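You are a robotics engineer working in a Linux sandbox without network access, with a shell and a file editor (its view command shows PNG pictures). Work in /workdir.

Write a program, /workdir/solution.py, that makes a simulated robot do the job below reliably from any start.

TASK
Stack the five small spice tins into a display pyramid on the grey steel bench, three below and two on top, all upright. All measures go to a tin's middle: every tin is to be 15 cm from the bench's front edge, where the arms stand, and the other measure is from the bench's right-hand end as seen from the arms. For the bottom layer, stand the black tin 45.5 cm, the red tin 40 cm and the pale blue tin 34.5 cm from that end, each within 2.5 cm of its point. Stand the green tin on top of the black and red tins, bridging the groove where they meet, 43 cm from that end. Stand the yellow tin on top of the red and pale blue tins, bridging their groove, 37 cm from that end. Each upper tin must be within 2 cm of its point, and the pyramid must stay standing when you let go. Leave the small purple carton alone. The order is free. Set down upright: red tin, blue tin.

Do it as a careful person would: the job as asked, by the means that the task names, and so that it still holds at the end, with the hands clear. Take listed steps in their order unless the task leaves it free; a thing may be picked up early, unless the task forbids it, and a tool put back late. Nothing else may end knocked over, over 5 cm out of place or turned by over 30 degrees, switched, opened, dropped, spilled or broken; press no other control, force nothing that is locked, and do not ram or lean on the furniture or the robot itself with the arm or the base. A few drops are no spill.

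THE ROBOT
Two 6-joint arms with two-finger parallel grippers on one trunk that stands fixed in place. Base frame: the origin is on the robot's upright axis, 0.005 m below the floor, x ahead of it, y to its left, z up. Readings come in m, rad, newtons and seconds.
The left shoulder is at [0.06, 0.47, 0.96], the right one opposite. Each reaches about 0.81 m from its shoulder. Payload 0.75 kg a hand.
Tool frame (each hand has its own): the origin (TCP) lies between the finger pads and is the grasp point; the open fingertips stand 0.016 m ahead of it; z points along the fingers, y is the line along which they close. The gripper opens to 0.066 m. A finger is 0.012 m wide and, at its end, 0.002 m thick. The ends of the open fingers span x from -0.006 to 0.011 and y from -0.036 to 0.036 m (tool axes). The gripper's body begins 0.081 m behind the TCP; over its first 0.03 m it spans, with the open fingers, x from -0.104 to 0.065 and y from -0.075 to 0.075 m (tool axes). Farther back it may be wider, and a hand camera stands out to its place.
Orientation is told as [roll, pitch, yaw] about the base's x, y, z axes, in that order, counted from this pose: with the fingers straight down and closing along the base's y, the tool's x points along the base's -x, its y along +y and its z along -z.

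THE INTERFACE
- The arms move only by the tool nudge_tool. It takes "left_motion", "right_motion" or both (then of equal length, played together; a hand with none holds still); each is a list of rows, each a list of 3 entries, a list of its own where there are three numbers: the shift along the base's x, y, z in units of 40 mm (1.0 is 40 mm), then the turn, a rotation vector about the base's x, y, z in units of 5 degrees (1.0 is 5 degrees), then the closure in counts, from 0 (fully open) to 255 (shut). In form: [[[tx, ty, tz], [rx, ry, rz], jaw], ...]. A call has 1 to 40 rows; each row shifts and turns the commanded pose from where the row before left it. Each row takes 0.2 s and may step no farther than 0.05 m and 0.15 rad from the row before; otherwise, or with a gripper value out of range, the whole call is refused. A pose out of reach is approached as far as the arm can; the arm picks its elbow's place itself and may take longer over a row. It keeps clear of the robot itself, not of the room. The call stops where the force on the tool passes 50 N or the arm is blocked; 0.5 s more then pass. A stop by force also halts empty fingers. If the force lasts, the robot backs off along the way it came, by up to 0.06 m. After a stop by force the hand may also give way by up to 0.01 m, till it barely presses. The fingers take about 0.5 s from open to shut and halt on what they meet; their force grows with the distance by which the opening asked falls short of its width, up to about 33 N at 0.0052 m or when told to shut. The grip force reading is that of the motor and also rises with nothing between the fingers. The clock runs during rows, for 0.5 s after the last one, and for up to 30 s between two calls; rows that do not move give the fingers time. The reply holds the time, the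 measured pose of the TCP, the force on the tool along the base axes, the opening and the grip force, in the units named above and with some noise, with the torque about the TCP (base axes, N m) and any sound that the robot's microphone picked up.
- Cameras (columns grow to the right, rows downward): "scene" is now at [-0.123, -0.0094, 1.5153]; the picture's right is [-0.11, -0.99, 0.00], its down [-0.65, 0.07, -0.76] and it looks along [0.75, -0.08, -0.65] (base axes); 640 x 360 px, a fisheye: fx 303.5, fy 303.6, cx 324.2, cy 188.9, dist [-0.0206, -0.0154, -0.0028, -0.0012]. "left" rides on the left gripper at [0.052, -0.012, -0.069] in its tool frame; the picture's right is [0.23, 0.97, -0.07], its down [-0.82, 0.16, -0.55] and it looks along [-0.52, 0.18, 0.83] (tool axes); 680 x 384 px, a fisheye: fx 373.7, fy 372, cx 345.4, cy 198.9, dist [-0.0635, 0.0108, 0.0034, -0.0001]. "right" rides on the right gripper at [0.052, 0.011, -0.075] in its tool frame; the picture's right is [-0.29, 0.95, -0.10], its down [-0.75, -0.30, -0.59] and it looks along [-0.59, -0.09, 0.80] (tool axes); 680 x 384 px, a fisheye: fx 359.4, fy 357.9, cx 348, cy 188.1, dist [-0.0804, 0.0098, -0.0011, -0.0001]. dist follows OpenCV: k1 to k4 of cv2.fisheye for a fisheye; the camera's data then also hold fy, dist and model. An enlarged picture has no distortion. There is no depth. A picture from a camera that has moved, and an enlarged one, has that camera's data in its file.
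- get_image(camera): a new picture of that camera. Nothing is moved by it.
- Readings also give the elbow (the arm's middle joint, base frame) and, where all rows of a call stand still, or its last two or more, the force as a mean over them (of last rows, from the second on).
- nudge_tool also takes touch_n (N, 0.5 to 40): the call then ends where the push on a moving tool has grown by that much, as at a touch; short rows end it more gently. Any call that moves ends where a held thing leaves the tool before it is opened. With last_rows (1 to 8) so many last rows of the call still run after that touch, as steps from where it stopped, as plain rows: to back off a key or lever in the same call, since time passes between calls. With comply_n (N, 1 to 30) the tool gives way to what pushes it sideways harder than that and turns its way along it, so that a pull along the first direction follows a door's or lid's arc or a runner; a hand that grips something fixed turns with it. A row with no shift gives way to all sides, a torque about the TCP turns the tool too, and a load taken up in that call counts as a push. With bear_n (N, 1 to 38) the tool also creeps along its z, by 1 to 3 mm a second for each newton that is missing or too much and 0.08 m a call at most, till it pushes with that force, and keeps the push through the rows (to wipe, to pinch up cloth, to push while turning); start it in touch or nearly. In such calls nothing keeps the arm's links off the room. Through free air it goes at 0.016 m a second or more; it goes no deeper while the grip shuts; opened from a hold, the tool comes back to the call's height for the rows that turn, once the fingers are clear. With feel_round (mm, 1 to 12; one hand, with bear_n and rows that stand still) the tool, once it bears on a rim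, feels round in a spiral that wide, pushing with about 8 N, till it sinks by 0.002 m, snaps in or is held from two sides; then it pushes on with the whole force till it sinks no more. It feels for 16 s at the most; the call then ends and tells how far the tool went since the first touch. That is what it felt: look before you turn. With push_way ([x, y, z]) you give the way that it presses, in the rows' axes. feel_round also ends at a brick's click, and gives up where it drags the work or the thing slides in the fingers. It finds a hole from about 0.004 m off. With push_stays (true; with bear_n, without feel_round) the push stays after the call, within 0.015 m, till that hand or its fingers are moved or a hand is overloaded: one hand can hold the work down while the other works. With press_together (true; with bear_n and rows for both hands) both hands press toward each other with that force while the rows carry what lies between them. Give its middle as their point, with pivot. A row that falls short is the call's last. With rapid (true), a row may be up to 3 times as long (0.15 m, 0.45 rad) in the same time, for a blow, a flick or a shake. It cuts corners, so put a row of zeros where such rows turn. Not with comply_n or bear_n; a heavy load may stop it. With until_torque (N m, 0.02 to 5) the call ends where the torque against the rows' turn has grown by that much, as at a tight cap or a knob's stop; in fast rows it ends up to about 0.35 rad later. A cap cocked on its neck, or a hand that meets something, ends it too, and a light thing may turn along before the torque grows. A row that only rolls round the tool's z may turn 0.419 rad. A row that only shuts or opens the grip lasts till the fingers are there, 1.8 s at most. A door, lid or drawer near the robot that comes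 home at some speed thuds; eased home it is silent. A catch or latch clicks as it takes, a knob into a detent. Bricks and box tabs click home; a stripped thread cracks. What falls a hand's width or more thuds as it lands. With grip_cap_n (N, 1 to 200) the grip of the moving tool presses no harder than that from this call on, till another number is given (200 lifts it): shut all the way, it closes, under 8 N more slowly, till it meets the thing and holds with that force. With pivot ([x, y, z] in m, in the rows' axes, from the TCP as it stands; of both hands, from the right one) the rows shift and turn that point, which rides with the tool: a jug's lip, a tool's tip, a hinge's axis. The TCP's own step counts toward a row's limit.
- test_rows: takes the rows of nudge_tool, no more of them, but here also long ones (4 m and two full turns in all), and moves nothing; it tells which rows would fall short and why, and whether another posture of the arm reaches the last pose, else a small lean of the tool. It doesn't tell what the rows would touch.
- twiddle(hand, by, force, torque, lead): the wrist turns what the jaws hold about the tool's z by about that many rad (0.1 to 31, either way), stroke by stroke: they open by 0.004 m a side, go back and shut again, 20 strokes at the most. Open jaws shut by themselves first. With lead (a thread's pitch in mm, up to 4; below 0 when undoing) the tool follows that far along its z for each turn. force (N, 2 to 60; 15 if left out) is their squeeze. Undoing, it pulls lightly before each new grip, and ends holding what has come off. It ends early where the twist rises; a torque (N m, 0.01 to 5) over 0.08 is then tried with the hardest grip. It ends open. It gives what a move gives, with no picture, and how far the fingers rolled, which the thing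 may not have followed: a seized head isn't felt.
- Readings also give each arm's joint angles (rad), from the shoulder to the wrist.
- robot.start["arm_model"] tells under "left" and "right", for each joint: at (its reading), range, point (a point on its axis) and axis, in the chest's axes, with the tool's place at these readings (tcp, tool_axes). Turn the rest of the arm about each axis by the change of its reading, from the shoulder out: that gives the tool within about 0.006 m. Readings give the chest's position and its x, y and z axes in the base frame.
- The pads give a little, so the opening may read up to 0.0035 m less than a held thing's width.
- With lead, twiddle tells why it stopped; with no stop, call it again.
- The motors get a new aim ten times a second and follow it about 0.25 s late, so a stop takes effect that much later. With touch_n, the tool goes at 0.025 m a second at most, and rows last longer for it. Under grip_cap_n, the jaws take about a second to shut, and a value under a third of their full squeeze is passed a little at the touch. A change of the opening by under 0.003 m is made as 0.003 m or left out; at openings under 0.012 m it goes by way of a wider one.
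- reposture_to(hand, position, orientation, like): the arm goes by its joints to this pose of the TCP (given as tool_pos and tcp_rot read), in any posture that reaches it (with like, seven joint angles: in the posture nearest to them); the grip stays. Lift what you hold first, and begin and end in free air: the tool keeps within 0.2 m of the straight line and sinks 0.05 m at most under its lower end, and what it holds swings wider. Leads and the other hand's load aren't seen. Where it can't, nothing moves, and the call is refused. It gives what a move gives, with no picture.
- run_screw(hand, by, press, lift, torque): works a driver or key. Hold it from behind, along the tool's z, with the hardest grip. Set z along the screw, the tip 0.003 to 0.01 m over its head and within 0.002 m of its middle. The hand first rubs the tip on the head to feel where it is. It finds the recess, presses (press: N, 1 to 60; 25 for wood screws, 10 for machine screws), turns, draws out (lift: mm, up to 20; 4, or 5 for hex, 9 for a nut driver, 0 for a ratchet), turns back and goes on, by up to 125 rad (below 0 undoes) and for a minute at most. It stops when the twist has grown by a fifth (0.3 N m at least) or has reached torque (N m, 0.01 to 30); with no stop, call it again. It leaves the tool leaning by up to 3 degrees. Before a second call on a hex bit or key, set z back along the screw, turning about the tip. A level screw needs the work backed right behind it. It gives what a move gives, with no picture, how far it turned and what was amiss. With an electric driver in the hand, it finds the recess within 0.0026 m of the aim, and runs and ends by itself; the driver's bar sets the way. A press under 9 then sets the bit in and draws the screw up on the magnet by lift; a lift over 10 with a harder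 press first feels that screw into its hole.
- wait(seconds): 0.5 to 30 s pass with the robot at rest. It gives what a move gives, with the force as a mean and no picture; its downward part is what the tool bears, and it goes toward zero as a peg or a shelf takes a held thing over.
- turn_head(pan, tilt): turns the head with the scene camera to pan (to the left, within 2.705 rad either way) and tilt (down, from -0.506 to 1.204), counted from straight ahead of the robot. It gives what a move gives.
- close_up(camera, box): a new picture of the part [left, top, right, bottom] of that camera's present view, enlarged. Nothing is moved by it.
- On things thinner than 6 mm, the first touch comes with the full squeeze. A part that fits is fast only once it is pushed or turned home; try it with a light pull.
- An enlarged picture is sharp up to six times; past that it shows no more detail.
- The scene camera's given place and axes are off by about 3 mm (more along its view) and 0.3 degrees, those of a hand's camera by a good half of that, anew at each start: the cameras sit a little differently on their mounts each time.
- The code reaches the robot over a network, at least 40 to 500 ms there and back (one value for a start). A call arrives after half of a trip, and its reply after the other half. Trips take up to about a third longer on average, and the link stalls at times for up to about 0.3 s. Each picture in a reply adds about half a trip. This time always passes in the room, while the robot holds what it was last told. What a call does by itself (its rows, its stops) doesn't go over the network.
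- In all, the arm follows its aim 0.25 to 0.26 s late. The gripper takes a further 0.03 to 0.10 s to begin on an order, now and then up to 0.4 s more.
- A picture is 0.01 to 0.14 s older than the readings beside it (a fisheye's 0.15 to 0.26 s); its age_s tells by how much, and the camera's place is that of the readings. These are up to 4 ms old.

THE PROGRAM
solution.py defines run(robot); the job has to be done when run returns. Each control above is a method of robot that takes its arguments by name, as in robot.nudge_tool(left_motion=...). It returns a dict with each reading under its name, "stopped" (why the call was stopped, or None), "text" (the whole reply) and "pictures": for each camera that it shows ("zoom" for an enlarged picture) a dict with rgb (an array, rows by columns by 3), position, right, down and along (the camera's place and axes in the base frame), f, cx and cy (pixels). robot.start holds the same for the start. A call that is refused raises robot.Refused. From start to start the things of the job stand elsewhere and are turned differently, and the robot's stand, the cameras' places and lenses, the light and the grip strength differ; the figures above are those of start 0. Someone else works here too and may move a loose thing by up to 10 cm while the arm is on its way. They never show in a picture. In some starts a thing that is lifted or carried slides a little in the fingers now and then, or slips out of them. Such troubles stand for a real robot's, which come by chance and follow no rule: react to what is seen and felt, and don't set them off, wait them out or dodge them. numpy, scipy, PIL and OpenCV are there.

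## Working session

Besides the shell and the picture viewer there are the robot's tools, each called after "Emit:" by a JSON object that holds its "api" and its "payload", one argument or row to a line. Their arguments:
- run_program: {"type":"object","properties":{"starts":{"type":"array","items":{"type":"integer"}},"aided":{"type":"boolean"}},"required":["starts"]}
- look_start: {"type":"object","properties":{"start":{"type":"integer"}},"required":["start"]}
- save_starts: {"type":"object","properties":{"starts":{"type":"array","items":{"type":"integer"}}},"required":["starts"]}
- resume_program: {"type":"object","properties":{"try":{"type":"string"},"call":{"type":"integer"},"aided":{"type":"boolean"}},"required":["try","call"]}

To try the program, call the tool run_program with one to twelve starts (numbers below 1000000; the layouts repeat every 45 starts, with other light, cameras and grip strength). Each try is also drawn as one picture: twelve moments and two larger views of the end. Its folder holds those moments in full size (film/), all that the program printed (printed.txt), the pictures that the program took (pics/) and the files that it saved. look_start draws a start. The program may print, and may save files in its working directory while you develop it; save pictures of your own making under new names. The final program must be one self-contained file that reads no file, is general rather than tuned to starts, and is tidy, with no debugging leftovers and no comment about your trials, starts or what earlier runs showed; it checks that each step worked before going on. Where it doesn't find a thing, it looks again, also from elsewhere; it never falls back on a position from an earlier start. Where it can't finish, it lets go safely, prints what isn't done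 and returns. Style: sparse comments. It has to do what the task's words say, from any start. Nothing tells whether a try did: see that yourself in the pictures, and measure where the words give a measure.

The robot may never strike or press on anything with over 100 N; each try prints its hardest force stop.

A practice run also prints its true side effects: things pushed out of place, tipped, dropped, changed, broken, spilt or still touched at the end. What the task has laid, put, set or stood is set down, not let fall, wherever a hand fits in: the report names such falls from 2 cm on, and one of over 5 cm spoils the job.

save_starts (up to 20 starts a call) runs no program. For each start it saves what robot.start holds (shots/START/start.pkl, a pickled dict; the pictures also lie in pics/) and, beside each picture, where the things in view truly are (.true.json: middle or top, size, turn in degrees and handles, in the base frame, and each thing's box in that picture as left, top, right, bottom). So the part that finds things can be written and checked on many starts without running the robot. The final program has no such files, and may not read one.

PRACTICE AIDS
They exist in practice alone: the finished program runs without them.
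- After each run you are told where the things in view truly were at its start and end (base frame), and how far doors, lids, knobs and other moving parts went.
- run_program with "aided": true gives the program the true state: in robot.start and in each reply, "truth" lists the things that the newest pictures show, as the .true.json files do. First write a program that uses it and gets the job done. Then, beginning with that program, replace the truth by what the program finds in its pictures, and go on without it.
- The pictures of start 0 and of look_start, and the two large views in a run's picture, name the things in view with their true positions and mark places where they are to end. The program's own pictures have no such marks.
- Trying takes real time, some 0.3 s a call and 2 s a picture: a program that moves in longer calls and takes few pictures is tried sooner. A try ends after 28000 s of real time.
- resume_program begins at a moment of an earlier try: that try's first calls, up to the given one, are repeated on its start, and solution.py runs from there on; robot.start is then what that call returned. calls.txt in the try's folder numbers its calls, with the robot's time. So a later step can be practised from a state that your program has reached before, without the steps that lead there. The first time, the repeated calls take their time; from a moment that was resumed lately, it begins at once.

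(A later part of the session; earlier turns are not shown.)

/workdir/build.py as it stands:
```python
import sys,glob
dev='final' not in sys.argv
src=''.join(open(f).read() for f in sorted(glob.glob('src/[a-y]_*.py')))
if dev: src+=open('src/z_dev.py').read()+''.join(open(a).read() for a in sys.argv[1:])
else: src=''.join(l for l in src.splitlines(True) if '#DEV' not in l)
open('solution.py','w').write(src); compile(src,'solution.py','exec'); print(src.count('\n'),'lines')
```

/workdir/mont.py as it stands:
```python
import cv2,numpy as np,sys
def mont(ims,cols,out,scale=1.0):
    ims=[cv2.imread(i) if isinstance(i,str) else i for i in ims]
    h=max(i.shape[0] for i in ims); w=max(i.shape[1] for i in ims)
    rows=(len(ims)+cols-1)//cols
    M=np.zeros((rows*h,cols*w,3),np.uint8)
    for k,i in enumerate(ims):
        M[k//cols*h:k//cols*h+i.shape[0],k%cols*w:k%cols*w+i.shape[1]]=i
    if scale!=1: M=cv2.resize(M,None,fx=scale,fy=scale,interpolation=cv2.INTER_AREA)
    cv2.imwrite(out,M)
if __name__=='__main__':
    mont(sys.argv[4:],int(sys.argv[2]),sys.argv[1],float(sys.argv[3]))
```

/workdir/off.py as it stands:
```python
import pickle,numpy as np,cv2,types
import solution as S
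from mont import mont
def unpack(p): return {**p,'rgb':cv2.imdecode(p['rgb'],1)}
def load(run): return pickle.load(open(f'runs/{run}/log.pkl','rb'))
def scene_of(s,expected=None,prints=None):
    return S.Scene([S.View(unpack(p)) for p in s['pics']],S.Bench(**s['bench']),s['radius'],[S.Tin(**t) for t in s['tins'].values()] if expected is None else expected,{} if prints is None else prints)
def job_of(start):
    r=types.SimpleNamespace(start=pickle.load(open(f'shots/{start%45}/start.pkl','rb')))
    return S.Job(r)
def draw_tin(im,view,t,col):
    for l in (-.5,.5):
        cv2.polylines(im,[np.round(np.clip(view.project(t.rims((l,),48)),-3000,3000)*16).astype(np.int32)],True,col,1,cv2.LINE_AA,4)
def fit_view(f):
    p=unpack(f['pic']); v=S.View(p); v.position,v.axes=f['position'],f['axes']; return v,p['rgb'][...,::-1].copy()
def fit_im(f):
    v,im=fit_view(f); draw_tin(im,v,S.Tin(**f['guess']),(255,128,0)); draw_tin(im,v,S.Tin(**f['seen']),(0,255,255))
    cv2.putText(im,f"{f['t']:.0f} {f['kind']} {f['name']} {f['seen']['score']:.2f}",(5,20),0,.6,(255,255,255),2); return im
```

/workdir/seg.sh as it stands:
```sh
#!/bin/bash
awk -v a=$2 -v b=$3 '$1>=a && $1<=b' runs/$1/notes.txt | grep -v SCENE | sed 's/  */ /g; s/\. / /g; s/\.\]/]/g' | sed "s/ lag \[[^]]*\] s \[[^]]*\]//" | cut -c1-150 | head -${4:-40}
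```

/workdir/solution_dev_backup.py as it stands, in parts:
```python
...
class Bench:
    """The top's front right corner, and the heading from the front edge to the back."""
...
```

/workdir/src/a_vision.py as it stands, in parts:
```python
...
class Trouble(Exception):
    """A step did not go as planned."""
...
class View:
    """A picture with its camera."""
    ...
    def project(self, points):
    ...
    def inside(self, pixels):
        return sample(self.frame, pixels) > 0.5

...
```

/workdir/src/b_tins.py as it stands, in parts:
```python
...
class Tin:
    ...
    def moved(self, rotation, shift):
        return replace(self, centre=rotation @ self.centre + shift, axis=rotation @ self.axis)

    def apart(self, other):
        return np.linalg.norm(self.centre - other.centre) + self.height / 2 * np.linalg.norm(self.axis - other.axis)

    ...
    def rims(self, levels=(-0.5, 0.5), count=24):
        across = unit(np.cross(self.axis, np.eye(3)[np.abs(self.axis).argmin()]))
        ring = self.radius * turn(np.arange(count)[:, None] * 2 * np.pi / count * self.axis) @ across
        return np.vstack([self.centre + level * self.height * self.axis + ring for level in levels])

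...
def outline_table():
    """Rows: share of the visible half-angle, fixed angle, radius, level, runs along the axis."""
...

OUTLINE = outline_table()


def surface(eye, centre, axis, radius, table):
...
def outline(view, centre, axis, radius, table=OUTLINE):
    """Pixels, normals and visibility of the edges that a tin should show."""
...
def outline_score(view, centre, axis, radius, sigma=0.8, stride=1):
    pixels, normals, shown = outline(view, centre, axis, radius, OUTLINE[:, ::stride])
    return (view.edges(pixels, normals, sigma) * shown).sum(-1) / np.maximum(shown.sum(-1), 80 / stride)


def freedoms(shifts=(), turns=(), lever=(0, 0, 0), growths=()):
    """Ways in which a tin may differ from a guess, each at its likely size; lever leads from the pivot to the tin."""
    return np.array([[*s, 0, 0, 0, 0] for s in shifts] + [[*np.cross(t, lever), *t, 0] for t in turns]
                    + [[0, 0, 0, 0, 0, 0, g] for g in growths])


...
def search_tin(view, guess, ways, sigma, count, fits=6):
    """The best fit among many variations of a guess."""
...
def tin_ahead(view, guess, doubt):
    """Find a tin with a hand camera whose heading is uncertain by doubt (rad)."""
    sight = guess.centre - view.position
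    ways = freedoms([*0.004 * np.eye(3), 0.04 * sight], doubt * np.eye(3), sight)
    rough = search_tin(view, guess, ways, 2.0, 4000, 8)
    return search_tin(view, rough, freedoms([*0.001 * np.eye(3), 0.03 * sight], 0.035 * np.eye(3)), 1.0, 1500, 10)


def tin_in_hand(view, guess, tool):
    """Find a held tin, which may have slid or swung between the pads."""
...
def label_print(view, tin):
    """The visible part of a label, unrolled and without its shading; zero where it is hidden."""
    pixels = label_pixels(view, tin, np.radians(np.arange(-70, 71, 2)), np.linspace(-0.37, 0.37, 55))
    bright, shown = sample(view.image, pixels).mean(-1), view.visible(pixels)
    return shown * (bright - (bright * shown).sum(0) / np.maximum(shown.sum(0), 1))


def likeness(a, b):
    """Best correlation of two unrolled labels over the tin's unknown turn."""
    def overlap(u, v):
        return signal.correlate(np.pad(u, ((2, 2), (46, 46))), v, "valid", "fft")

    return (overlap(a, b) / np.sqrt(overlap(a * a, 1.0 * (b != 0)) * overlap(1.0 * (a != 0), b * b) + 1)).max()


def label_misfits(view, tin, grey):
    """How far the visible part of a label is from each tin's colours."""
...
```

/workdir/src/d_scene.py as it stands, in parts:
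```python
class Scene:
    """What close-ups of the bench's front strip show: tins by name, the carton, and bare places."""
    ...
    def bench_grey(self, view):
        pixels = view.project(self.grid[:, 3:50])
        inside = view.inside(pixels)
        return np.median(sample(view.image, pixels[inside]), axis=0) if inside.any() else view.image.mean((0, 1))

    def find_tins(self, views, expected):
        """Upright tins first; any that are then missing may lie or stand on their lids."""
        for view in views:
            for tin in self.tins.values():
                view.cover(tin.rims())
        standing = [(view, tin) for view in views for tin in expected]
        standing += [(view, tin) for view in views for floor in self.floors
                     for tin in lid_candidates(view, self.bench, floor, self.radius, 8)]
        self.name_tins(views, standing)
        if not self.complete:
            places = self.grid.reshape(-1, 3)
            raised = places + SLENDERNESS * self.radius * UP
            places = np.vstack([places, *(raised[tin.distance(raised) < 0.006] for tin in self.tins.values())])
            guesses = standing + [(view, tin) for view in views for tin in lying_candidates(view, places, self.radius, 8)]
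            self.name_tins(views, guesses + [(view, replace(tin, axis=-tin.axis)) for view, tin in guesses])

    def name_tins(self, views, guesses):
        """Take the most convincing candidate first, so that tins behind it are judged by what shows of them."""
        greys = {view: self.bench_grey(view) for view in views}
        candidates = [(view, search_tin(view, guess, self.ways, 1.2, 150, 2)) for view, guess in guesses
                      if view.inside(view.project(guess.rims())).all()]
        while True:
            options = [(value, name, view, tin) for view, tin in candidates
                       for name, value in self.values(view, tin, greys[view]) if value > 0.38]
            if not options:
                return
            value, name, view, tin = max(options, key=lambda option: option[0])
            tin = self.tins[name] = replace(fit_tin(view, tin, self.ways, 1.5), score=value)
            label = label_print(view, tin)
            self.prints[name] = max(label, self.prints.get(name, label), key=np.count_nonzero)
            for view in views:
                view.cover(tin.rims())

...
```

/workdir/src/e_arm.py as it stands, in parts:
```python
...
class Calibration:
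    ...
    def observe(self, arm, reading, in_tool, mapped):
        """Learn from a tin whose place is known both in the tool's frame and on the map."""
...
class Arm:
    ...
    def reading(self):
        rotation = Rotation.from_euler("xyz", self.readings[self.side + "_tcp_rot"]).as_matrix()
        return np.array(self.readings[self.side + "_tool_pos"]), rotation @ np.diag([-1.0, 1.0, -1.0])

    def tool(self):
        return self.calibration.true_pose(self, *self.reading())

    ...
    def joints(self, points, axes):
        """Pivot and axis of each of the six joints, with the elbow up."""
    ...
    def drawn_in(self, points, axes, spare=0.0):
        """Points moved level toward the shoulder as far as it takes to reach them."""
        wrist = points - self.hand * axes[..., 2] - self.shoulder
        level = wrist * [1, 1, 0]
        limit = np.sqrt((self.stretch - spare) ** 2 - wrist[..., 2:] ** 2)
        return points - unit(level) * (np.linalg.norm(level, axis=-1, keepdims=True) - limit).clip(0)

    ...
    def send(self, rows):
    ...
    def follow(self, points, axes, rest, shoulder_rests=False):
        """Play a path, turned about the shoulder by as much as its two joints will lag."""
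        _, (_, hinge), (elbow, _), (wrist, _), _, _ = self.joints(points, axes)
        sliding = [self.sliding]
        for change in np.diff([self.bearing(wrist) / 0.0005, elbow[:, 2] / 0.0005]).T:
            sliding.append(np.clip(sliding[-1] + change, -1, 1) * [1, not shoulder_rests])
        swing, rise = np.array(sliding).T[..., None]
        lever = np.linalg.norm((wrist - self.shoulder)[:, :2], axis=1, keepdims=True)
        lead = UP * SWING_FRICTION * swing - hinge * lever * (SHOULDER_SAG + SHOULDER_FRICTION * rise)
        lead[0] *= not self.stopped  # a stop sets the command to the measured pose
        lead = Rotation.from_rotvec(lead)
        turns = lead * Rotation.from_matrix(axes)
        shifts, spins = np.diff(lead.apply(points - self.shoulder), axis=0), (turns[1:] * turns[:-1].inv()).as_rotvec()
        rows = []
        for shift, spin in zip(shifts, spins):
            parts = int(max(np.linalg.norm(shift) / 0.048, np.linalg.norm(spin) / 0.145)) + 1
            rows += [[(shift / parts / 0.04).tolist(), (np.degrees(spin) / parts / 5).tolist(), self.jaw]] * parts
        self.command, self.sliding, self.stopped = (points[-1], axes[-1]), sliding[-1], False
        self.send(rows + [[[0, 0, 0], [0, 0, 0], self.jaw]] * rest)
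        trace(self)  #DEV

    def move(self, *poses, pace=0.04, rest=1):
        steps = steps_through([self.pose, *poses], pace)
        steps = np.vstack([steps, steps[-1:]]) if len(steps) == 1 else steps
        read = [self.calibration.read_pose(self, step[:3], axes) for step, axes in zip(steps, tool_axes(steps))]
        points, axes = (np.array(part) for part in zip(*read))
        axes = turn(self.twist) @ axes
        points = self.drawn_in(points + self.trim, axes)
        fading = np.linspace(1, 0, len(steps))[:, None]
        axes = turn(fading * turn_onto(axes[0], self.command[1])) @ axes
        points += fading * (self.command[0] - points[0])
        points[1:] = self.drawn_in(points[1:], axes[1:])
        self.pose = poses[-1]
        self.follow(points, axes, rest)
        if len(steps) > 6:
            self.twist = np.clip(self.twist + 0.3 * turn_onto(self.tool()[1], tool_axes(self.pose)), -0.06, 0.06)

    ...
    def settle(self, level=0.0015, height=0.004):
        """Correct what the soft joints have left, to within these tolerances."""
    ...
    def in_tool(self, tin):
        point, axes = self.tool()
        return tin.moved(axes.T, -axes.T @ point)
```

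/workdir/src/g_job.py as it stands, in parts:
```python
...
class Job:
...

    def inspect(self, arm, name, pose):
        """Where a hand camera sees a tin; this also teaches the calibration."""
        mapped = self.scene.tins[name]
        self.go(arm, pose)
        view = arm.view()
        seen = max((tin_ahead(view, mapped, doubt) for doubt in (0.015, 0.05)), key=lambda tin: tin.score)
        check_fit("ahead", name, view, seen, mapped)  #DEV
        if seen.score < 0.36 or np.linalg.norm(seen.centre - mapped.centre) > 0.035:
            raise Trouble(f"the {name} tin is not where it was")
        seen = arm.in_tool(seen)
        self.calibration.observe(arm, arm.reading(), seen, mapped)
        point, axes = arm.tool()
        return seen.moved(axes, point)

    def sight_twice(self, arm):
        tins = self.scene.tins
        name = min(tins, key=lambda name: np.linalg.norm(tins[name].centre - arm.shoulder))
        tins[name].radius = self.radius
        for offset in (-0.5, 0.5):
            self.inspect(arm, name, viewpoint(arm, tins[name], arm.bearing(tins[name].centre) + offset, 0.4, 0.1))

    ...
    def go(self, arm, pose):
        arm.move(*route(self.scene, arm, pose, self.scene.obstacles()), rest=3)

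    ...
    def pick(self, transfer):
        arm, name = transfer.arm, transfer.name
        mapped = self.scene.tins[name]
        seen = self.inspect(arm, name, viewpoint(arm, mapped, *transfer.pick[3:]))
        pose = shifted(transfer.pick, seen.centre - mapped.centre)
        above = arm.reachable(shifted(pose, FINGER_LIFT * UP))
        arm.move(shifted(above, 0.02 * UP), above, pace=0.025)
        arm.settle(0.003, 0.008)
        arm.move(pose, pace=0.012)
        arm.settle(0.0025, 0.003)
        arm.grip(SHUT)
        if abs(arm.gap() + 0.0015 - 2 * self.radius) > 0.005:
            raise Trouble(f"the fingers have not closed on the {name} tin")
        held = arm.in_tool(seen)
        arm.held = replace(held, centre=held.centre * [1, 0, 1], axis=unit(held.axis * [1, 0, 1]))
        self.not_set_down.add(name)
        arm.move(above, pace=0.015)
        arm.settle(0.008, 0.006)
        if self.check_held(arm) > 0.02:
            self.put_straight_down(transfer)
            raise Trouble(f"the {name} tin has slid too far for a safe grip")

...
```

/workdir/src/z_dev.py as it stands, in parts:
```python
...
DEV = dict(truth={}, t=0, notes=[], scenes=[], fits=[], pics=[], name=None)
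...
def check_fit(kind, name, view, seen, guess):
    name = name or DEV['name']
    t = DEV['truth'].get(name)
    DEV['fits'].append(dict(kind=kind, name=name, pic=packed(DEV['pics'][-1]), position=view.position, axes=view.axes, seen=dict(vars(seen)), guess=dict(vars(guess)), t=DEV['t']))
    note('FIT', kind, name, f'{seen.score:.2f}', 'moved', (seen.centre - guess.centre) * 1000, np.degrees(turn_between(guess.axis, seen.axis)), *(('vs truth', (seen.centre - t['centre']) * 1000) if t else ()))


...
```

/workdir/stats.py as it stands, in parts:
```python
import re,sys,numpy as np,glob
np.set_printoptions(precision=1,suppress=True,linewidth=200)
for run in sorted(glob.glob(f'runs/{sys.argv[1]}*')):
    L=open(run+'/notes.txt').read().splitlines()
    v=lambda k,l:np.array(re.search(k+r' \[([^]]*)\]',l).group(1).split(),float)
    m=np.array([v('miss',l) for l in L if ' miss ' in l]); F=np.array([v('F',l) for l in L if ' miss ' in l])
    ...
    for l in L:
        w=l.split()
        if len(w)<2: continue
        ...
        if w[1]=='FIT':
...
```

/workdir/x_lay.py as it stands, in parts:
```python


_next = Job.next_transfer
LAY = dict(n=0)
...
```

```bash
cd /workdir && grep -v "miss" runs/015_start20/notes.txt | awk '$1>50' | sed -E 's/ e\[[^]]*\]//g; s/  */ /g; s/\. / /g' | sed -E 's/SCENE.*(blue [^|]*).*/SCENE \1/' | cut -c1-130 | head -60
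```

```text
56 FIT ahead blue 0.50 moved [ 3.7 -0.5 -2.6] [ 0.7 0.6 -0 ] vs truth [-0.7 -6.3 -1.9]
56 surprise 6.0 [-2.5 0.4 1.8 -0.7 0.8 0 ]
67 FIT held blue 0.53 moved [0.9 1 1.1] [ 0.4 0.8 -0 ] vs truth [-2 -5.8 -0.2]
77 FIT held blue 0.63 moved [-0.4 -0.6 1.8] [0.3 0.5 0.6] vs truth [-1.4 -6.5 2.5]
82 FIT held blue 0.64 moved [-0 -0.4 -0.1] [0.2 0.3 0.2] vs truth [-1.8 -6.8 2.8]
102 SCENE blue 0.79 [304 86.] LYING [-0.9 0.5 0 ] 
102 PLAN blue right to [250 110.] [0 0 1.] pick [149 -40.] put [-2 50.] cost 9.1 cpu 22
114 FIT ahead blue 0.58 moved [1.8 0.1 1.6] [-0.1 -0.1 -0.2] vs truth [-1.6 -6.5 2.2]
114 surprise 0.3 [-1.2 -0.1 -1 -0.1 -0.2 0.2]
123 STOP stopped in row 6 (right hand): the held thing left the tool; the commanded pose is now the measured one
123 TROUBLE right arm: the tin has left the fingers
137 SCENE blue 0.78 [293 78.] LYING [-0.8 0.6 0 ] carton [ 3.9 -3.8]
137 PLAN blue right to [250 110.] [0 0 1.] pick [145 -40.] put [-2 50.] cost 10.8 cpu 34
156 FIT ahead blue 0.56 moved [-0.2 0.3 0.7] [ 0.1 0.2 -0.4] vs truth [-2.7 -6.3 1.4]
156 surprise 0.4 [ 0.1 -0.2 -0.5 -0.3 -0.4 -0.3]
168 FIT held blue 0.52 moved [-0.3 -1 -1.9] [-0.4 -0.5 -0.6] vs truth [-2.5 -5.9 -0.9]
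179 FIT held blue 0.56 moved [-1 0.7 -0.6] [ 0.2 -0.1 -0 ] vs truth [-4.7 -4.5 -1 ]
184 FIT held blue 0.59 moved [-0.1 0.4 0.3] [-0.1 0.1 0 ] vs truth [-5.5 -4.7 -0.3]
200 SCENE blue 0.63 [248 113.] carton [ 3.9 -3.8]
200 surprise 0.9 [ 1.3 -0.8 0.8 0.1 0.7 0 ]
200 PLAN blue right to [435 86.] [-0.9 0.5 0 ] pick [-2 50.] put [152 -40.] cost 7.4 cpu 43
209 FIT ahead blue 0.47 moved [ 0.9 0.2 -2.3] [-0.4 0.7 0 ] vs truth [-3.1 -5.7 -1.6]
209 surprise 2.9 [-0.6 -0.2 1.5 -0.8 -0.5 0 ]
218 TROUBLE the fingers have not closed on the blue tin
228 SCENE blue 0.66 [277 176.] carton [ 3.3 -3.5]
228 PLAN blue right to [533 88.] [-0.1 -1 0 ] pick [-1 50.] put [-94 -40.] cost 10.0 cpu 48
237 FIT ahead blue 0.48 moved [ 0.6 0.5 -2.1] [ 0.4 0.7 -0 ] vs truth [-2.8 -5.9 -1.5]
237 surprise 2.5 [-0.4 -0.3 1.4 -0.8 0.4 0 ]
250 FIT held blue 0.46 moved [1.7 0.8 1.5] [ 0.3 0.4 -0 ] vs truth [-2.5 -7.8 1 ]
259 FIT held blue 0.56 moved [0.6 0.3 2 ] [-0.3 0 0.2] vs truth [-2.4 -6.9 1.6]
264 FIT held blue 0.58 moved [ 0.4 0 -0.4] [ 0.1 -0 -0.3] vs truth [-2 -7.1 1.6]
281 SCENE blue 0.62 [535 87.] LYING [-0 -1 0.] carton [ 3.8 -3.8]
281 PLAN blue right to [450 55.] [0 0 1.] pick [-93 -40.] put [22 50.] cost 12.9 cpu 58
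291 FIT ahead blue 0.49 moved [ 2.3 -3.4 2.7] [-1.9 0.1 -0.7] vs truth [-1.5 -8.5 4.4]
291 surprise 10.3 [-1.5 2.3 -1.8 0.8 -0.1 -2.2]
302 FIT held blue 0.53 moved [ 0.9 1.4 -3.9] [ 3.2 -0.2 -0.6] vs truth [-5.5 -5.8 -1 ]
307 STOP out of reach
307 TROUBLE right arm: out of reach
307 FIT held blue 0.52 moved [ 0.5 -0.2 -2.2] [-1.4 -0.6 0.6] vs truth [-4.8 -7.2 -1.2]
320 FIT held blue 0.48 moved [-0.6 0.5 -3.1] [-0.4 -0.1 0 ] vs truth [-3.7 -5.9 -0 ]
324 FIT held blue 0.50 moved [ 0.3 -0.1 -0.6] [-0.2 0.3 -0 ] vs truth [-3.2 -4.8 -0.6]
347 SCENE blue 0.64 [450 57.] carton [ 3.3 -3.6]
347 surprise 14.8 [-1.4 -0.5 -3.6 2 1.5 0 ]
```

View /workdir/runs/015_start20/film.png

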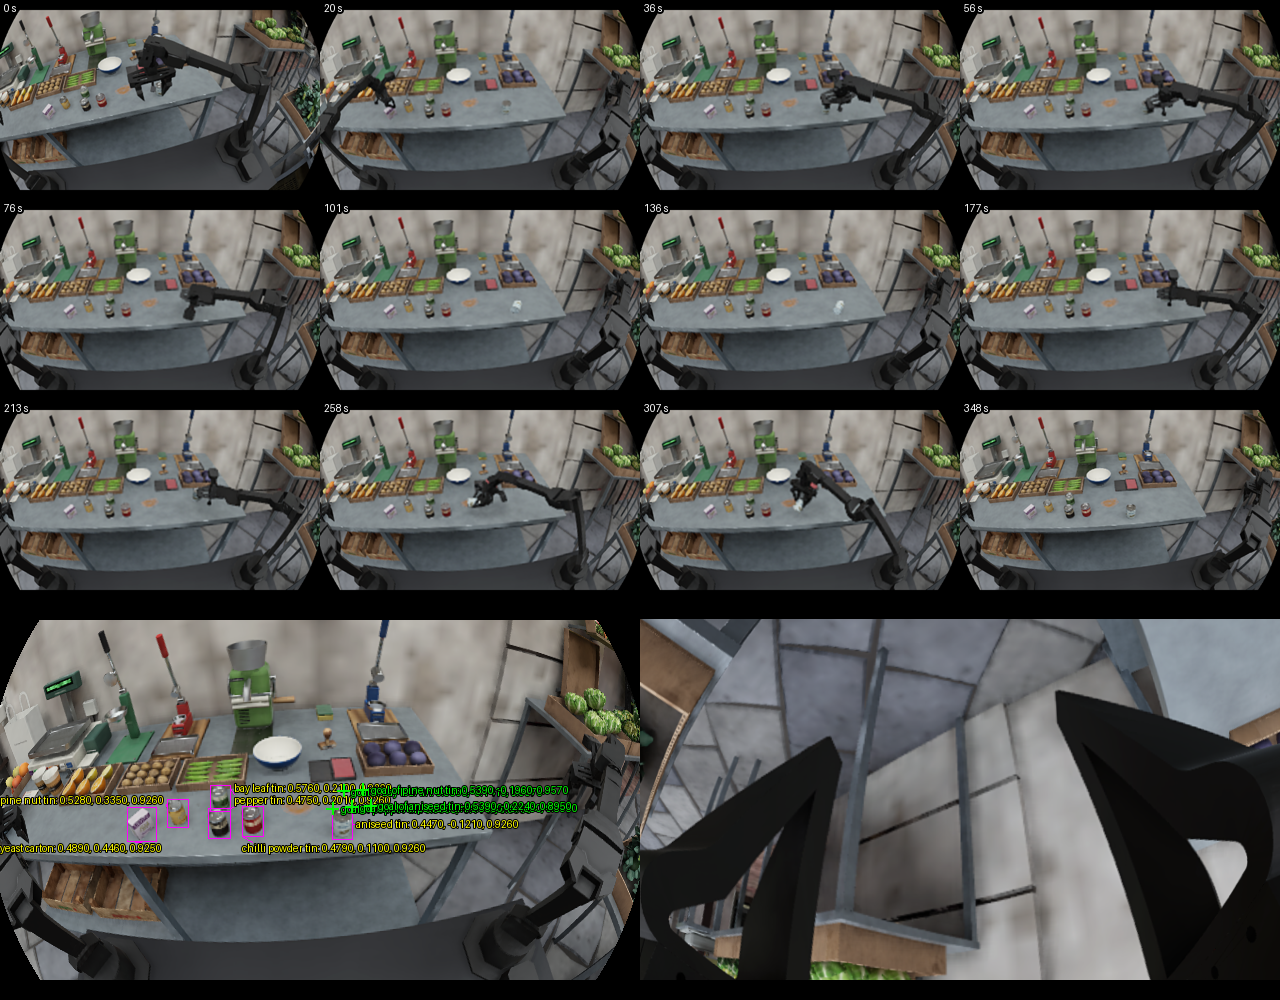

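```bash
cd /workdir && ./seg.sh 015_start20 114 126 9; echo; ./seg.sh 015_start20 208 222 9; echo;  ./seg.sh 015_start20 290 335 26
```

```text
114 r [ 436 -251 1000] [149 -40] miss [-0.3 0.2 2.1] sp164 F [2 2 6] [0.474, -0.265, 0.919] 90
114 FIT ahead blue 0.58 moved [1.8 0.1 1.6] [-0.1 -0.1 -0.2] vs truth [-1.6 -6.5 2.2]
114 surprise 0.3 [-1.2 -0.1 -1 -0.1 -0.2 0.2]
117 r [ 463 -267 969] [149 -40] miss [0 0.5 1.4] sp168 F [3 4 7] [0.474, -0.265, 0.919] 90
119 r [ 463 -267 924] [149 -40] miss [ 0.5 -0.2 2.2] sp183 F [2 3 7] [0.474, -0.265, 0.919] 90
123 STOP stopped in row 6 (right hand): the held thing left the tool; the commanded pose is now the measured one
123 TROUBLE right arm: the tin has left the fingers

209 r [ 419 -325 1007] [-2 29] miss [-2.5 -0.4 5.8] sp223 F [-12 -7 -3] [0.501, -0.322, 0.926] 0
209 FIT ahead blue 0.47 moved [ 0.9 0.2 -2.3] [-0.4 0.7 0 ] vs truth [-3.1 -5.7 -1.6]
209 surprise 2.9 [-0.6 -0.2 1.5 -0.8 -0.5 0 ]
213 r [ 498 -328 979] [-2 50] miss [ 2.3 1.2 10.1] sp243 F [1 3 8] [0.564, -0.293, 0.926] 0
214 r [ 498 -328 979] [-2 50] miss [-0.8 0.9 -1.1] sp243 F [8 5 4] [0.564, -0.293, 0.926] 0
216 r [ 498 -328 934] [-2 50] miss [-0.2 2.1 -0.8] sp259 F [3 0 6] [0.564, -0.293, 0.926] 0
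218 TROUBLE the fingers have not closed on the blue tin
222 r [ 498 -328 997] [-2 50] miss [-3.6 -0.5 -9.7] sp236 F [ 1 -2 -11] [0.564, -0.293, 0.926] 0

291 r [ 470 -81 1000] [-93 -40] miss [-2.4 -2.5 -6.8] sp77 F [-18 -13 -3] [0.476, -0.036, 0.918] 90
291 FIT ahead blue 0.49 moved [ 2.3 -3.4 2.7] [-1.9 0.1 -0.7] vs truth [-1.5 -8.5 4.4]
291 surprise 10.3 [-1.5 2.3 -1.8 0.8 -0.1 -2.2]
294 r [472 -52 970] [-93 -40] miss [ 0.7 -1.4 0.4] sp69 F [4 2 7] [0.476, -0.036, 0.918] 90
297 r [472 -52 925] [-93 -40] miss [ 1.2 -1.4 0.4] sp81 F [5 3 6] [0.476, -0.036, 0.918] 90
301 r [472 -52 970] [-93 -40] miss [-0.5 -1.6 -7.1] sp69 F [ -1 -2 -10] [0.478, -0.037, 0.957] 89
302 r [472 -52 970] [-93 -40] miss [ 0.2 -0.8 0 ] sp69 F [-10 -7 -8] [0.479, -0.035, 0.964] 89
302 FIT held blue 0.53 moved [ 0.9 1.4 -3.9] [ 3.2 -0.2 -0.6] vs truth [-5.5 -5.8 -1 ]
307 STOP out of reach
307 TROUBLE right arm: out of reach
307 FIT held blue 0.52 moved [ 0.5 -0.2 -2.2] [-1.4 -0.6 0.6] vs truth [-4.8 -7.2 -1.2]
310 r [455 -81 983] [-55 -10] miss [ -0.7 1.6 -22.4] sp3 F [25 20 3] [0.456, -0.068, 0.947] 58
316 r [ 437 -135 977] [62 49] miss [ 0.1 3.7 -20.8] sp199 F [ 8 7 -0] [0.443, -0.117, 0.94] 2
318 r [ 437 -135 977] [62 49] miss [ -3.4 -2.4 -17.8] sp199 F [ -1 1 -11] [0.439, -0.123, 0.943] 3
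320 r [ 437 -135 977] [62 49] miss [ 0.7 0 -0.1] sp199 F [ -1 2 -11] [0.443, -0.12, 0.961] 4
320 FIT held blue 0.48 moved [-0.6 0.5 -3.1] [-0.4 -0.1 0 ] vs truth [-3.7 -5.9 -0 ]
323 r [ 437 -135 972] [62 49] miss [ 2.4 2.1 15 ] sp202 F [17 8 -2] [0.446, -0.119, 0.971] 1
324 r [ 437 -135 952] [62 49] miss [ 2.2 4.4 19.3] sp208 F [3 1 6] [0.446, -0.117, 0.956] 1
324 FIT held blue 0.50 moved [ 0.3 -0.1 -0.6] [-0.2 0.3 -0 ] vs truth [-3.2 -4.8 -0.6]
328 r [ 437 -135 952] [62 49] miss [-0.1 -0.8 4 ] sp208 F [6 1 4] [0.444, -0.122, 0.934] 3
330 r [ 437 -135 952] [62 49] miss [-0.1 0.4 2.4] sp208 F [4 1 5] [0.445, -0.121, 0.933] 4
331 r [ 437 -135 945] [62 50] miss [ 1.4 -1.4 3 ] sp212 F [-10 -3 7] [0.445, -0.122, 0.926] 1
332 r [ 437 -135 942] [62 50] miss [ 1.5 -1.3 5.8] sp213 F [-11 -7 12] [0.445, -0.122, 0.926] 1
334 r [ 437 -135 939] [62 50] miss [ 2 -0.6 8.9] sp213 F [-7 -5 14] [0.445, -0.122, 0.926] 1
335 r [ 437 -135 936] [62 50] miss [ 2.6 0 11.8] sp214 F [-6 -5 16] [0.446, -0.121, 0.926] 1
```

```bash
cd /workdir && export OMP_NUM_THREADS=1 && python3 - <<'E'
p='src/e_arm.py'; s=open(p).read()
s=s.replace('''        self.send(rows + [[[0, 0, 0], [0, 0, 0], self.jaw]] * rest)
''','''        try:
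            self.send(rows + [[[0, 0, 0], [0, 0, 0], self.jaw]] * rest)
        except Trouble:
            self.sliding = sliding[np.linalg.norm(wrist - self.joints(*self.command)[3][0], axis=1).argmin()]
            raise
''')
s=s.replace('''        points[1:] = self.drawn_in(points[1:], axes[1:])
''','''        from_ends = np.linalg.norm((steps[:, None] - steps[[0, -1]]) * [1, 1, 1, 0.1, 0.2], axis=-1).min(1, keepdims=True)
        points[1:] = self.drawn_in(points, axes, np.minimum(0.2 * from_ends, 0.012))[1:]
''')
open(p,'w').write(s)
p='src/g_job.py'; s=open(p).read()
a=s.index('    def inspect'); b=s.index('    def sight_twice')
s=s[:a]+'''    def sight(self, arm, name, guess, limit):
        view = arm.view()
        seen = max((tin_ahead(view, guess, doubt) for doubt in (0.015, 0.05)), key=lambda tin: tin.score)
        check_fit("ahead" if limit > 0.02 else "last", name, view, seen, guess)  #DEV
        shown = outline(view, guess.centre, guess.axis, guess.radius)[2].sum()
        if seen.score < 0.36 * min(shown / FULL_OUTLINE, 1) or np.linalg.norm(seen.centre - guess.centre) > limit:
            raise Trouble(f"the {name} tin is not where it was")
        return seen

    def inspect(self, arm, name, pose):
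        """Where a hand camera sees a tin from a pose; this also teaches the calibration."""
        mapped = self.scene.tins[name]
        self.go(arm, pose)
        seen = arm.in_tool(self.sight(arm, name, mapped, 0.035))
        self.calibration.observe(arm, arm.reading(), seen, mapped)
        return arm.on_map(seen)

'''+s[b:]
s=s.replace('''        arm.settle(0.003, 0.008)
        arm.move(pose, pace=0.012)
''','''        arm.settle(0.003, 0.008)
        self.sight(arm, name, seen, 0.01)
        arm.move(pose, pace=0.012)
''')
s=s.replace('''        point, axes = arm.tool()
        guess = arm.held.moved(axes, point)
        view = arm.view()
        seen = tin_in_hand(view, guess, axes)
''','''        view, guess = arm.view(), arm.on_map(arm.held)
        seen = tin_in_hand(view, guess, arm.tool()[1])
''')
s=s.replace('''                point, axes = arm.tool()
                self.scene.tins[transfer.name], arm.held = arm.held.moved(axes, point), None
''','''                self.scene.tins[transfer.name], arm.held = arm.on_map(arm.held), None
''')
s=s.replace('''        point, axes = arm.tool()
        tin = arm.held.moved(axes, point)
''','''        tin = arm.on_map(arm.held)
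''')
s=s.replace('''        point, axes = arm.tool()
        foot = arm.held.moved(axes, point).rims()''','''        foot = arm.on_map(arm.held).rims()''')
open(p,'w').write(s)
p='src/e_arm.py'; s=open(p).read()
s+='''
    def on_map(self, tin):
        point, axes = self.tool()
        return tin.moved(axes, point)
'''
open(p,'w').write(s)
p='src/b_tins.py'; s=open(p).read()
s=s.replace("OUTLINE = outline_table()\n","OUTLINE = outline_table()\nFULL_OUTLINE = 80  # so many of its points have to show for a full score\n").replace("80 / stride","FULL_OUTLINE / stride")
open(p,'w').write(s)
E
python3 build.py x_lay.py
```

```text
1445 lines
```

Emit:
{"api": "run_program", "payload": {
  "starts": [21,22,23,24],
  "aided": true
}}

```text
start 21: the program ran to its end; ended at 424 s after 211 calls; force stops 0; side effects: none; picture: runs/016_start21/film.png
truly, at the start (base frame, m): pepper tin middle [0.464, 0.11, 0.932], turned -172.0 degrees; packing bench corner top [0.522, -0.282, 0.903], turned -91.0 degrees; chilli powder tin middle [0.426, 0.005, 0.932], turned -91.0 degrees; aniseed tin middle [0.437, -0.191, 0.932], turned -17.0 degrees; bay leaf tin middle [0.535, 0.104, 0.932], turned -3.0 degrees; pine nut tin middle [0.499, 0.204, 0.932], turned -91.0 degrees; orange half middle [0.699, 0.725, 0.932], turned 124.0 degrees; walnut middle [0.691, 0.6, 0.926], turned 13.0 degrees; yeast carton middle [0.471, 0.356, 0.934], turned -142.0 degrees; walnut middle [0.69, 0.55, 0.926], turned 180.0 degrees; orange half middle [0.702, 0.808, 0.932], turned 116.0 degrees; walnut middle [0.689, 0.5, 0.928], turned -82.0 degrees; orange half middle [0.697, 0.877, 0.932], turned 115.0 degrees; walnut middle [0.734, 0.599, 0.926], turned 13.0 degrees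; walnut middle [0.733, 0.549, 0.926], turned 14.0 degrees; plum middle [0.696, -0.26, 0.938], turned -58.0 degrees
truly, at the end (base frame, m): pepper tin middle [0.464, 0.11, 0.932], turned -172.0 degrees; packing bench corner top [0.522, -0.282, 0.903], turned -91.0 degrees; chilli powder tin middle [0.426, 0.005, 0.932], turned -91.0 degrees; aniseed tin middle [0.483, -0.297, 0.932], turned 24.0 degrees; bay leaf tin middle [0.535, 0.104, 0.932], turned -3.0 degrees; pine nut tin middle [0.499, 0.204, 0.932], turned -91.0 degrees; broccoli rabe bunch middle [0.055, -1.075, 1.046], turned -71.0 degrees
Not done: these tins are not in their places: black, red, blue, green, yellow

start 22: the program ran to its end; ended at 372 s after 178 calls; force stops 0; side effects: none; picture: runs/016_start22/film.png
truly, at the start (base frame, m): pepper tin middle [0.466, 0.203, 0.926], turned -174.0 degrees; packing bench corner top [0.561, -0.223, 0.897], turned -84.0 degrees; chilli powder tin middle [0.442, 0.064, 0.926], turned 4.0 degrees; aniseed tin middle [0.521, -0.257, 0.926], turned -85.0 degrees; bay leaf tin middle [0.553, 0.206, 0.926], turned -84.0 degrees; pine nut tin middle [0.476, 0.303, 0.926], turned 76.0 degrees; orange half middle [0.609, 0.784, 0.925], turned 132.0 degrees; walnut middle [0.618, 0.673, 0.919], turned 20.0 degrees; yeast carton middle [0.424, 0.434, 0.925], turned -128.0 degrees; orange half middle [0.599, 0.866, 0.925], turned 124.0 degrees; walnut middle [0.623, 0.623, 0.919], turned -173.0 degrees; walnut middle [0.629, 0.574, 0.921], turned -74.0 degrees; walnut middle [0.661, 0.678, 0.919], turned 21.0 degrees; orange half middle [0.59, 0.949, 0.925], turned 122.0 degrees; walnut middle [0.667, 0.628, 0.919],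 turned 21.0 degrees; citrus tray middle [0.641, 0.873, 0.914], turned -84.0 degrees
truly, at the end (base frame, m): pepper tin middle [0.466, 0.203, 0.926], turned -174.0 degrees; packing bench corner top [0.561, -0.223, 0.897], turned -84.0 degrees; chilli powder tin middle [0.442, 0.064, 0.926], turned 4.0 degrees; aniseed tin middle [0.526, -0.248, 0.926], turned -71.0 degrees; bay leaf tin middle [0.553, 0.206, 0.926], turned -84.0 degrees; pine nut tin middle [0.476, 0.303, 0.926], turned 76.0 degrees; yeast carton middle [0.424, 0.434, 0.925], turned -128.0 degrees; broccoli rabe bunch middle [0.196, -1.068, 1.039], turned -64.0 degrees; orange half middle [0.609, 0.784, 0.925], turned 132.0 degrees; broccoli rabe bunch middle [0.053, -1.052, 1.055], turned -77.0 degrees; broccoli rabe bunch middle [0.213, -1.095, 0.975], turned 121.0 degrees; walnut middle [0.618, 0.673, 0.919], turned 20.0 degrees; orange half middle [0.599, 0.866, 0.925], turned 124.0 degrees; walnut middle [0.623, 0.623, 0.919], turned -173.0 degrees; broccoli rabe bunch middle [0.029, -1.071, 0.983], turned 71.0 degrees
Not done: these tins are not in their places: black, red, blue, green, yellow

start 23: the program ran to its end; ended at 392 s after 201 calls; force stops 0; side effects: none; picture: runs/016_start23/film.png
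truly, at the start (base frame, m): pepper tin middle [0.465, 0.137, 0.924], turned -16.0 degrees; packing bench corner top [0.501, -0.304, 0.895], turned -96.0 degrees; chilli powder tin middle [0.418, 0.035, 0.924], turned -177.0 degrees; aniseed tin middle [0.42, -0.284, 0.924], turned 80.0 degrees; bay leaf tin middle [0.547, 0.135, 0.924], turned 161.0 degrees; pine nut tin middle [0.527, 0.22, 0.924], turned -96.0 degrees; yeast carton middle [0.522, 0.366, 0.926], turned -145.0 degrees; orange half middle [0.766, 0.668, 0.923], turned 120.0 degrees
truly, at the end (base frame, m): pepper tin middle [0.465, 0.137, 0.924], turned -16.0 degrees; packing bench corner top [0.501, -0.304, 0.895], turned -96.0 degrees; chilli powder tin middle [0.461, -0.016, 0.924], turned -177.0 degrees; aniseed tin middle [0.46, -0.316, 0.924], turned 81.0 degrees; bay leaf tin middle [0.547, 0.135, 0.924], turned 161.0 degrees; pine nut tin middle [0.527, 0.22, 0.924], turned -96.0 degrees
Trouble: the blue tin is not where it was
Not done: these tins are not in their places: black, red, blue, green, yellow

start 24: the program ran to its end; ended at 398 s after 186 calls; force stops 0; side effects: none; picture: runs/016_start24/film.png
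truly, at the start (base frame, m): pepper tin middle [0.45, 0.054, 0.92], turned -92.0 degrees; packing bench corner top [0.507, -0.32, 0.89], turned -92.0 degrees; chilli powder tin middle [0.448, -0.034, 0.92], turned -21.0 degrees; aniseed tin middle [0.437, -0.326, 0.92], turned -92.0 degrees; bay leaf tin middle [0.526, 0.085, 0.92], turned -96.0 degrees; pine nut tin middle [0.509, 0.214, 0.92], turned 166.0 degrees; yeast carton middle [0.473, 0.327, 0.92], turned -69.0 degrees; ink pad middle [0.683, -0.156, 0.898], turned -2.0 degrees; plum middle [0.681, -0.302, 0.925], turned -59.0 degrees; pea pod middle [0.661, 0.182, 0.906], turned -95.0 degrees
truly, at the end (base frame, m): pepper tin middle [0.496, -0.44, 0.92], turned -93.0 degrees; packing bench corner top [0.507, -0.32, 0.89], turned -92.0 degrees; chilli powder tin middle [0.478, -0.038, 0.92], turned -24.0 degrees; aniseed tin middle [0.47, -0.335, 0.92], turned -6.0 degrees; bay leaf tin middle [0.526, 0.085, 0.92], turned -96.0 degrees; pine nut tin middle [0.509, 0.214, 0.92], turned 166.0 degrees
Not done: these tins are not in their places: black, red, blue, green, yellow
```

```bash
cd /workdir && python3 stats.py 016 | sed 's/  */ /g' | cut -c1-150 | head -50; grep -h "FIT last" runs/016*/notes.txt | awk '{print $5}' | sort -n | tr '\n' ' '; grep -h -o "[a-z]* 0\.[0-9]* \[[^]]*\] LYING" runs/016*/notes.txt | awk '{printf "%s %s, ", $1,$2}'; grep -h PLAN runs/016*/notes.txt | sed 's/  */ /g; s/\. / /g; s/\.\]/]/g; s/PLAN//; s/cpu.*//' | head -30
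```

```text
runs/016_start21 114 miss p5 [-4.3 -2.6 -8.4] p95 [2.3 6.1 7.4] zmin -10.0 Fmax 25.0
 118 surprise 14.9 [-1. -0.9 -0.2 0.7 -0.3 4. ]
runs/016_start22 94 miss p5 [-4.7 -3.3 -6.9] p95 [2.5 5.4 7.5] zmin -8.5 Fmax 23.0
 224 surprise 8.7 [-0.4 -0.7 -0.3 0.5 -0.1 3. ]
 329 surprise 16.8 [-0.1 -0.6 0.9 -0.1 -0.1 4.1]
runs/016_start23 111 miss p5 [ -4.8 -3.1 -10.3] p95 [ 2.9 5.8 10.4] zmin -14.4 Fmax 37.0
 43 MOVED blue [0.42, -0.284, 0.924] [0.402, -0.381, 0.924] 0
 43 FIT ahead blue 0.04 moved [21. 14.5 -4.9] [ 0.7 -6.1 0. ] vs truth [ 38.2 112.6 0.8]
 82 FIT last blue 0.37 moved [-0.4 0.9 1.3] [-0.3 -0.9 -0. ] vs truth [ 4.3 -0.8 1. ]
runs/016_start24 96 miss p5 [-4.4 -3. -7.4] p95 [2.2 6.5 8.3] zmin -10.5 Fmax 34.0
 137 FIT held blue 0.64 moved [ 1.7 1. -5.8] [-0.7 0.6 -0. ] vs truth [-1.2 3.5 1.8]
0.37 0.49 0.49 0.49 0.50 0.50 0.50 0.52 0.52 0.54 0.55 0.55 0.56 0.56 0.56 0.57 0.57 0.60 0.62 0.62 0.62 0.63 0.71 0.72 0.73 blue 0.60, blue 0.41, blue 0.59, blue 0.67, blue 0.62, blue 0.65, blue 0.59, blue 0.65, blue 0.63, red 0.72, blue 0.66, black 0.80, red 0.78, 49  blue right to [368 88] [-0.2 -1 0 ] pick [16 50] put [-104 -40] cost 9.9 
104  blue right to [250 110] [0 0 1] pick [-104 -40] put [ 2 50] cost 11.4 
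161  blue right to [418 108] [-0.9 -0.5 0 ] pick [ 2 50] put [210 -40] cost 13.7 
222  blue right to [250 110] [-0.5 0.9 0 ] pick [32 25] put [-60 25] cost 16.8 
273  blue right to [250 110] [0 0 1] pick [119 -40] put [ 2 50] cost 6.3 
324  blue right to [329 115] [ 0.4 -0.9 0 ] pick [ 2 50] put [-67 -40] cost 6.2 
375  blue right to [250 110] [0 0 1] pick [-66 -40] put [42 50] cost 7.1 
49  blue right to [399 120] [-0.6 -0.8 0 ] pick [ 4 50] put [-124 -40] cost 12.6 
105  blue right to [250 110] [0 0 1] pick [-124 -40] put [ 5 50] cost 14.4 
161  blue right to [431 101] [-0.1 -1 0 ] pick [ 5 50] put [-98 -40] cost 10.1 
214  blue right to [250 110] [0 0 1] pick [-97 -40] put [ 5 50] cost 12.1 
264  blue right to [382 167] [-0.7 -0.7 0 ] pick [ 5 50] put [-133 -40] cost 13.3 
319  blue right to [250 110] [0 0 1] pick [-132 -40] put [ 5 50] cost 15.2 
69  blue right to [357 87] [0.3 1 0 ] pick [-6 60] put [ 73 -30] cost 6.6 
124  blue right to [250 110] [0 0 1] pick [ 72 -30] put [ 0 60] cost 7.8 
172  blue right to [354 162] [ 0.6 -0.8 0 ] pick [ 1 55] put [-52 -35] cost 7.3 
222  blue right to [250 110] [0 0 1] pick [-52 -35] put [ 0 55] cost 8.6 
275  red right to [512 94] [-0.6 -0.8 0 ] pick [44 50] put [-125 -40] cost 13.3 
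334  red right to [550 80] [0 0 1] pick [-125 -45] put [48 45] cost 16.3 
52  blue right to [348 91] [ 0.3 -0.9 0 ] pick [ 1 50] put [-70 -40] cost 6.4 
104  blue right to [250 110] [0 0 1] pick [-69 -40] put [38 50] cost 7.6 
159  black right to [407 130] [-1 0.3 0 ] pick [ 4 50] put [164 -40] cost 12.4 
221  black right to [150 140] [0 0 1] pick [163 -40] put [25 50] cost 11.4 
278  red right to [535 98] [-1 -0.1 0 ] pick [59 50] put [186 -40] cost 9.9 
338  red right to [550 110] [0 0 1] pick [186 -40] put [36 50] cost 10.1 
```

```bash
cd /workdir && export OMP_NUM_THREADS=1 && cat > t_ly.py <<'E'
from off import *
import glob,sys
np.set_printoptions(precision=2)
ims=[]
for run in [r[5:] for a in sys.argv[1:] for r in sorted(glob.glob(f'runs/{a}*'))]:
    sc=load(run)[0]; P={}; scene_of(sc[0],[],P)
    for s in sc:
        for n,t in s['tins'].items():
            t=S.Tin(**t)
            if t.upright: continue
            p=max(map(unpack,s['pics']),key=lambda p:S.View(p).inside(S.View(p).project(t.rims())).sum()); v=S.View(p)
            im=p['rgb'][...,::-1].copy(); draw_tin(im,v,t,(0,0,255))
            ways=S.freedoms(0.003*np.eye(3)[:2],[0.08*S.UP]); b=S.search_tin(v,t,ways,1.2,3000,10); draw_tin(im,v,b,(0,255,255))
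            sn=S.Scene.__new__(S.Scene); sn.grid=S.Bench(**s['bench']).point(np.arange(0,1.2,.004)[:,None],np.arange(0,.34,.004))
            print(run,round(s['t']),n,f"val {t.score:.2f} out {S.outline_score(v,t.centre,t.axis,t.radius):.2f} best {b.score:.2f} d {b.apart(t)*1000:.1f} mis {S.label_misfits(v,b,sn.bench_grey(v))[n]:.2f} like {S.likeness(P[n],S.label_print(v,b)):.2f} flip {S.likeness(P[n],S.label_print(v,b)[::-1,::-1]):.2f}")
            c=v.project(t.centre).round().astype(int); im=np.pad(im,((90,90),(90,90),(0,0)))
            ims.append(im[c[1]:c[1]+180,c[0]:c[0]+180])
mont(ims,8,'v/a.png')
E
python3 t_ly.py 015 016
```

```text
015_start20 102 blue val 0.79 out 0.69 best 0.70 d 0.3 mis 0.15 like 0.78 flip 0.25
015_start20 137 blue val 0.78 out 0.69 best 0.69 d 0.2 mis 0.15 like 0.82 flip 0.24
015_start20 281 blue val 0.62 out 0.58 best 0.58 d 0.1 mis 0.14 like 0.75 flip 0.29
016_start21 104 blue val 0.60 out 0.53 best 0.53 d 0.0 mis 0.16 like 0.86 flip 0.24
016_start21 222 blue val 0.41 out 0.53 best 0.59 d 2.0 mis 0.15 like 0.87 flip 0.25
016_start21 273 blue val 0.59 out 0.54 best 0.54 d 0.1 mis 0.17 like 0.90 flip 0.26
016_start21 375 blue val 0.67 out 0.61 best 0.61 d 0.0 mis 0.16 like 0.87 flip 0.25
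016_start22 105 blue val 0.62 out 0.55 best 0.55 d 0.1 mis 0.15 like 0.88 flip 0.30
016_start22 214 blue val 0.65 out 0.59 best 0.59 d 0.0 mis 0.14 like 0.90 flip 0.29
016_start22 319 blue val 0.59 out 0.51 best 0.51 d 0.2 mis 0.13 like 0.89 flip 0.28
016_start23 124 blue val 0.65 out 0.60 best 0.60 d 0.0 mis 0.19 like 0.86 flip 0.25
016_start23 222 blue val 0.63 out 0.58 best 0.58 d 0.1 mis 0.18 like 0.87 flip 0.27
016_start23 334 red val 0.72 out 0.64 best 0.64 d 0.0 mis 0.17 like 0.95 flip -0.41
016_start24 104 blue val 0.66 out 0.63 best 0.63 d 0.0 mis 0.17 like 0.88 flip 0.27
016_start24 221 black val 0.80 out 0.69 best 0.70 d 0.0 mis 0.14 like 0.93 flip -0.47
016_start24 338 red val 0.78 out 0.70 best 0.70 d 0.0 mis 0.19 like 0.95 flip -0.49
```

View /workdir/v/a.png

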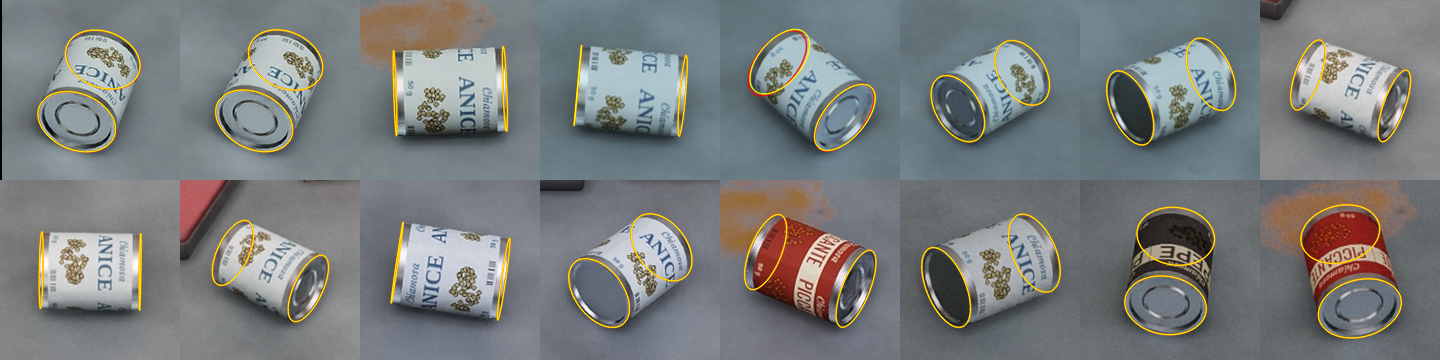

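```bash
cd /workdir && export OMP_NUM_THREADS=1 && python3 - <<'E'
p='src/d_scene.py'; s=open(p).read()
s=s.replace("self.name_tins(views, standing)","self.name_tins(views, standing, 1)")
s=s.replace("for view, tin in guesses])","for view, tin in guesses], 3)")
s=s.replace("def name_tins(self, views, guesses):","def name_tins(self, views, guesses, effort):")
s=s.replace("self.ways, 1.2, 150, 2))","self.ways, 1.2, 200 * effort, 2 * effort))")
open(p,'w').write(s)
E
python3 build.py; python3 - <<'E'
from off import *
import time
sc=load('016_start21')[0]; P={}; scene_of(sc[0],[],P)
s=[s for s in sc if round(s['t'])==222][0]; t0=time.process_time(); print(scene_of(s,[],P).tins['blue'].score,time.process_time()-t0)
E
```

```text
1423 lines
0.6420474482348255 19.429521026000003
```

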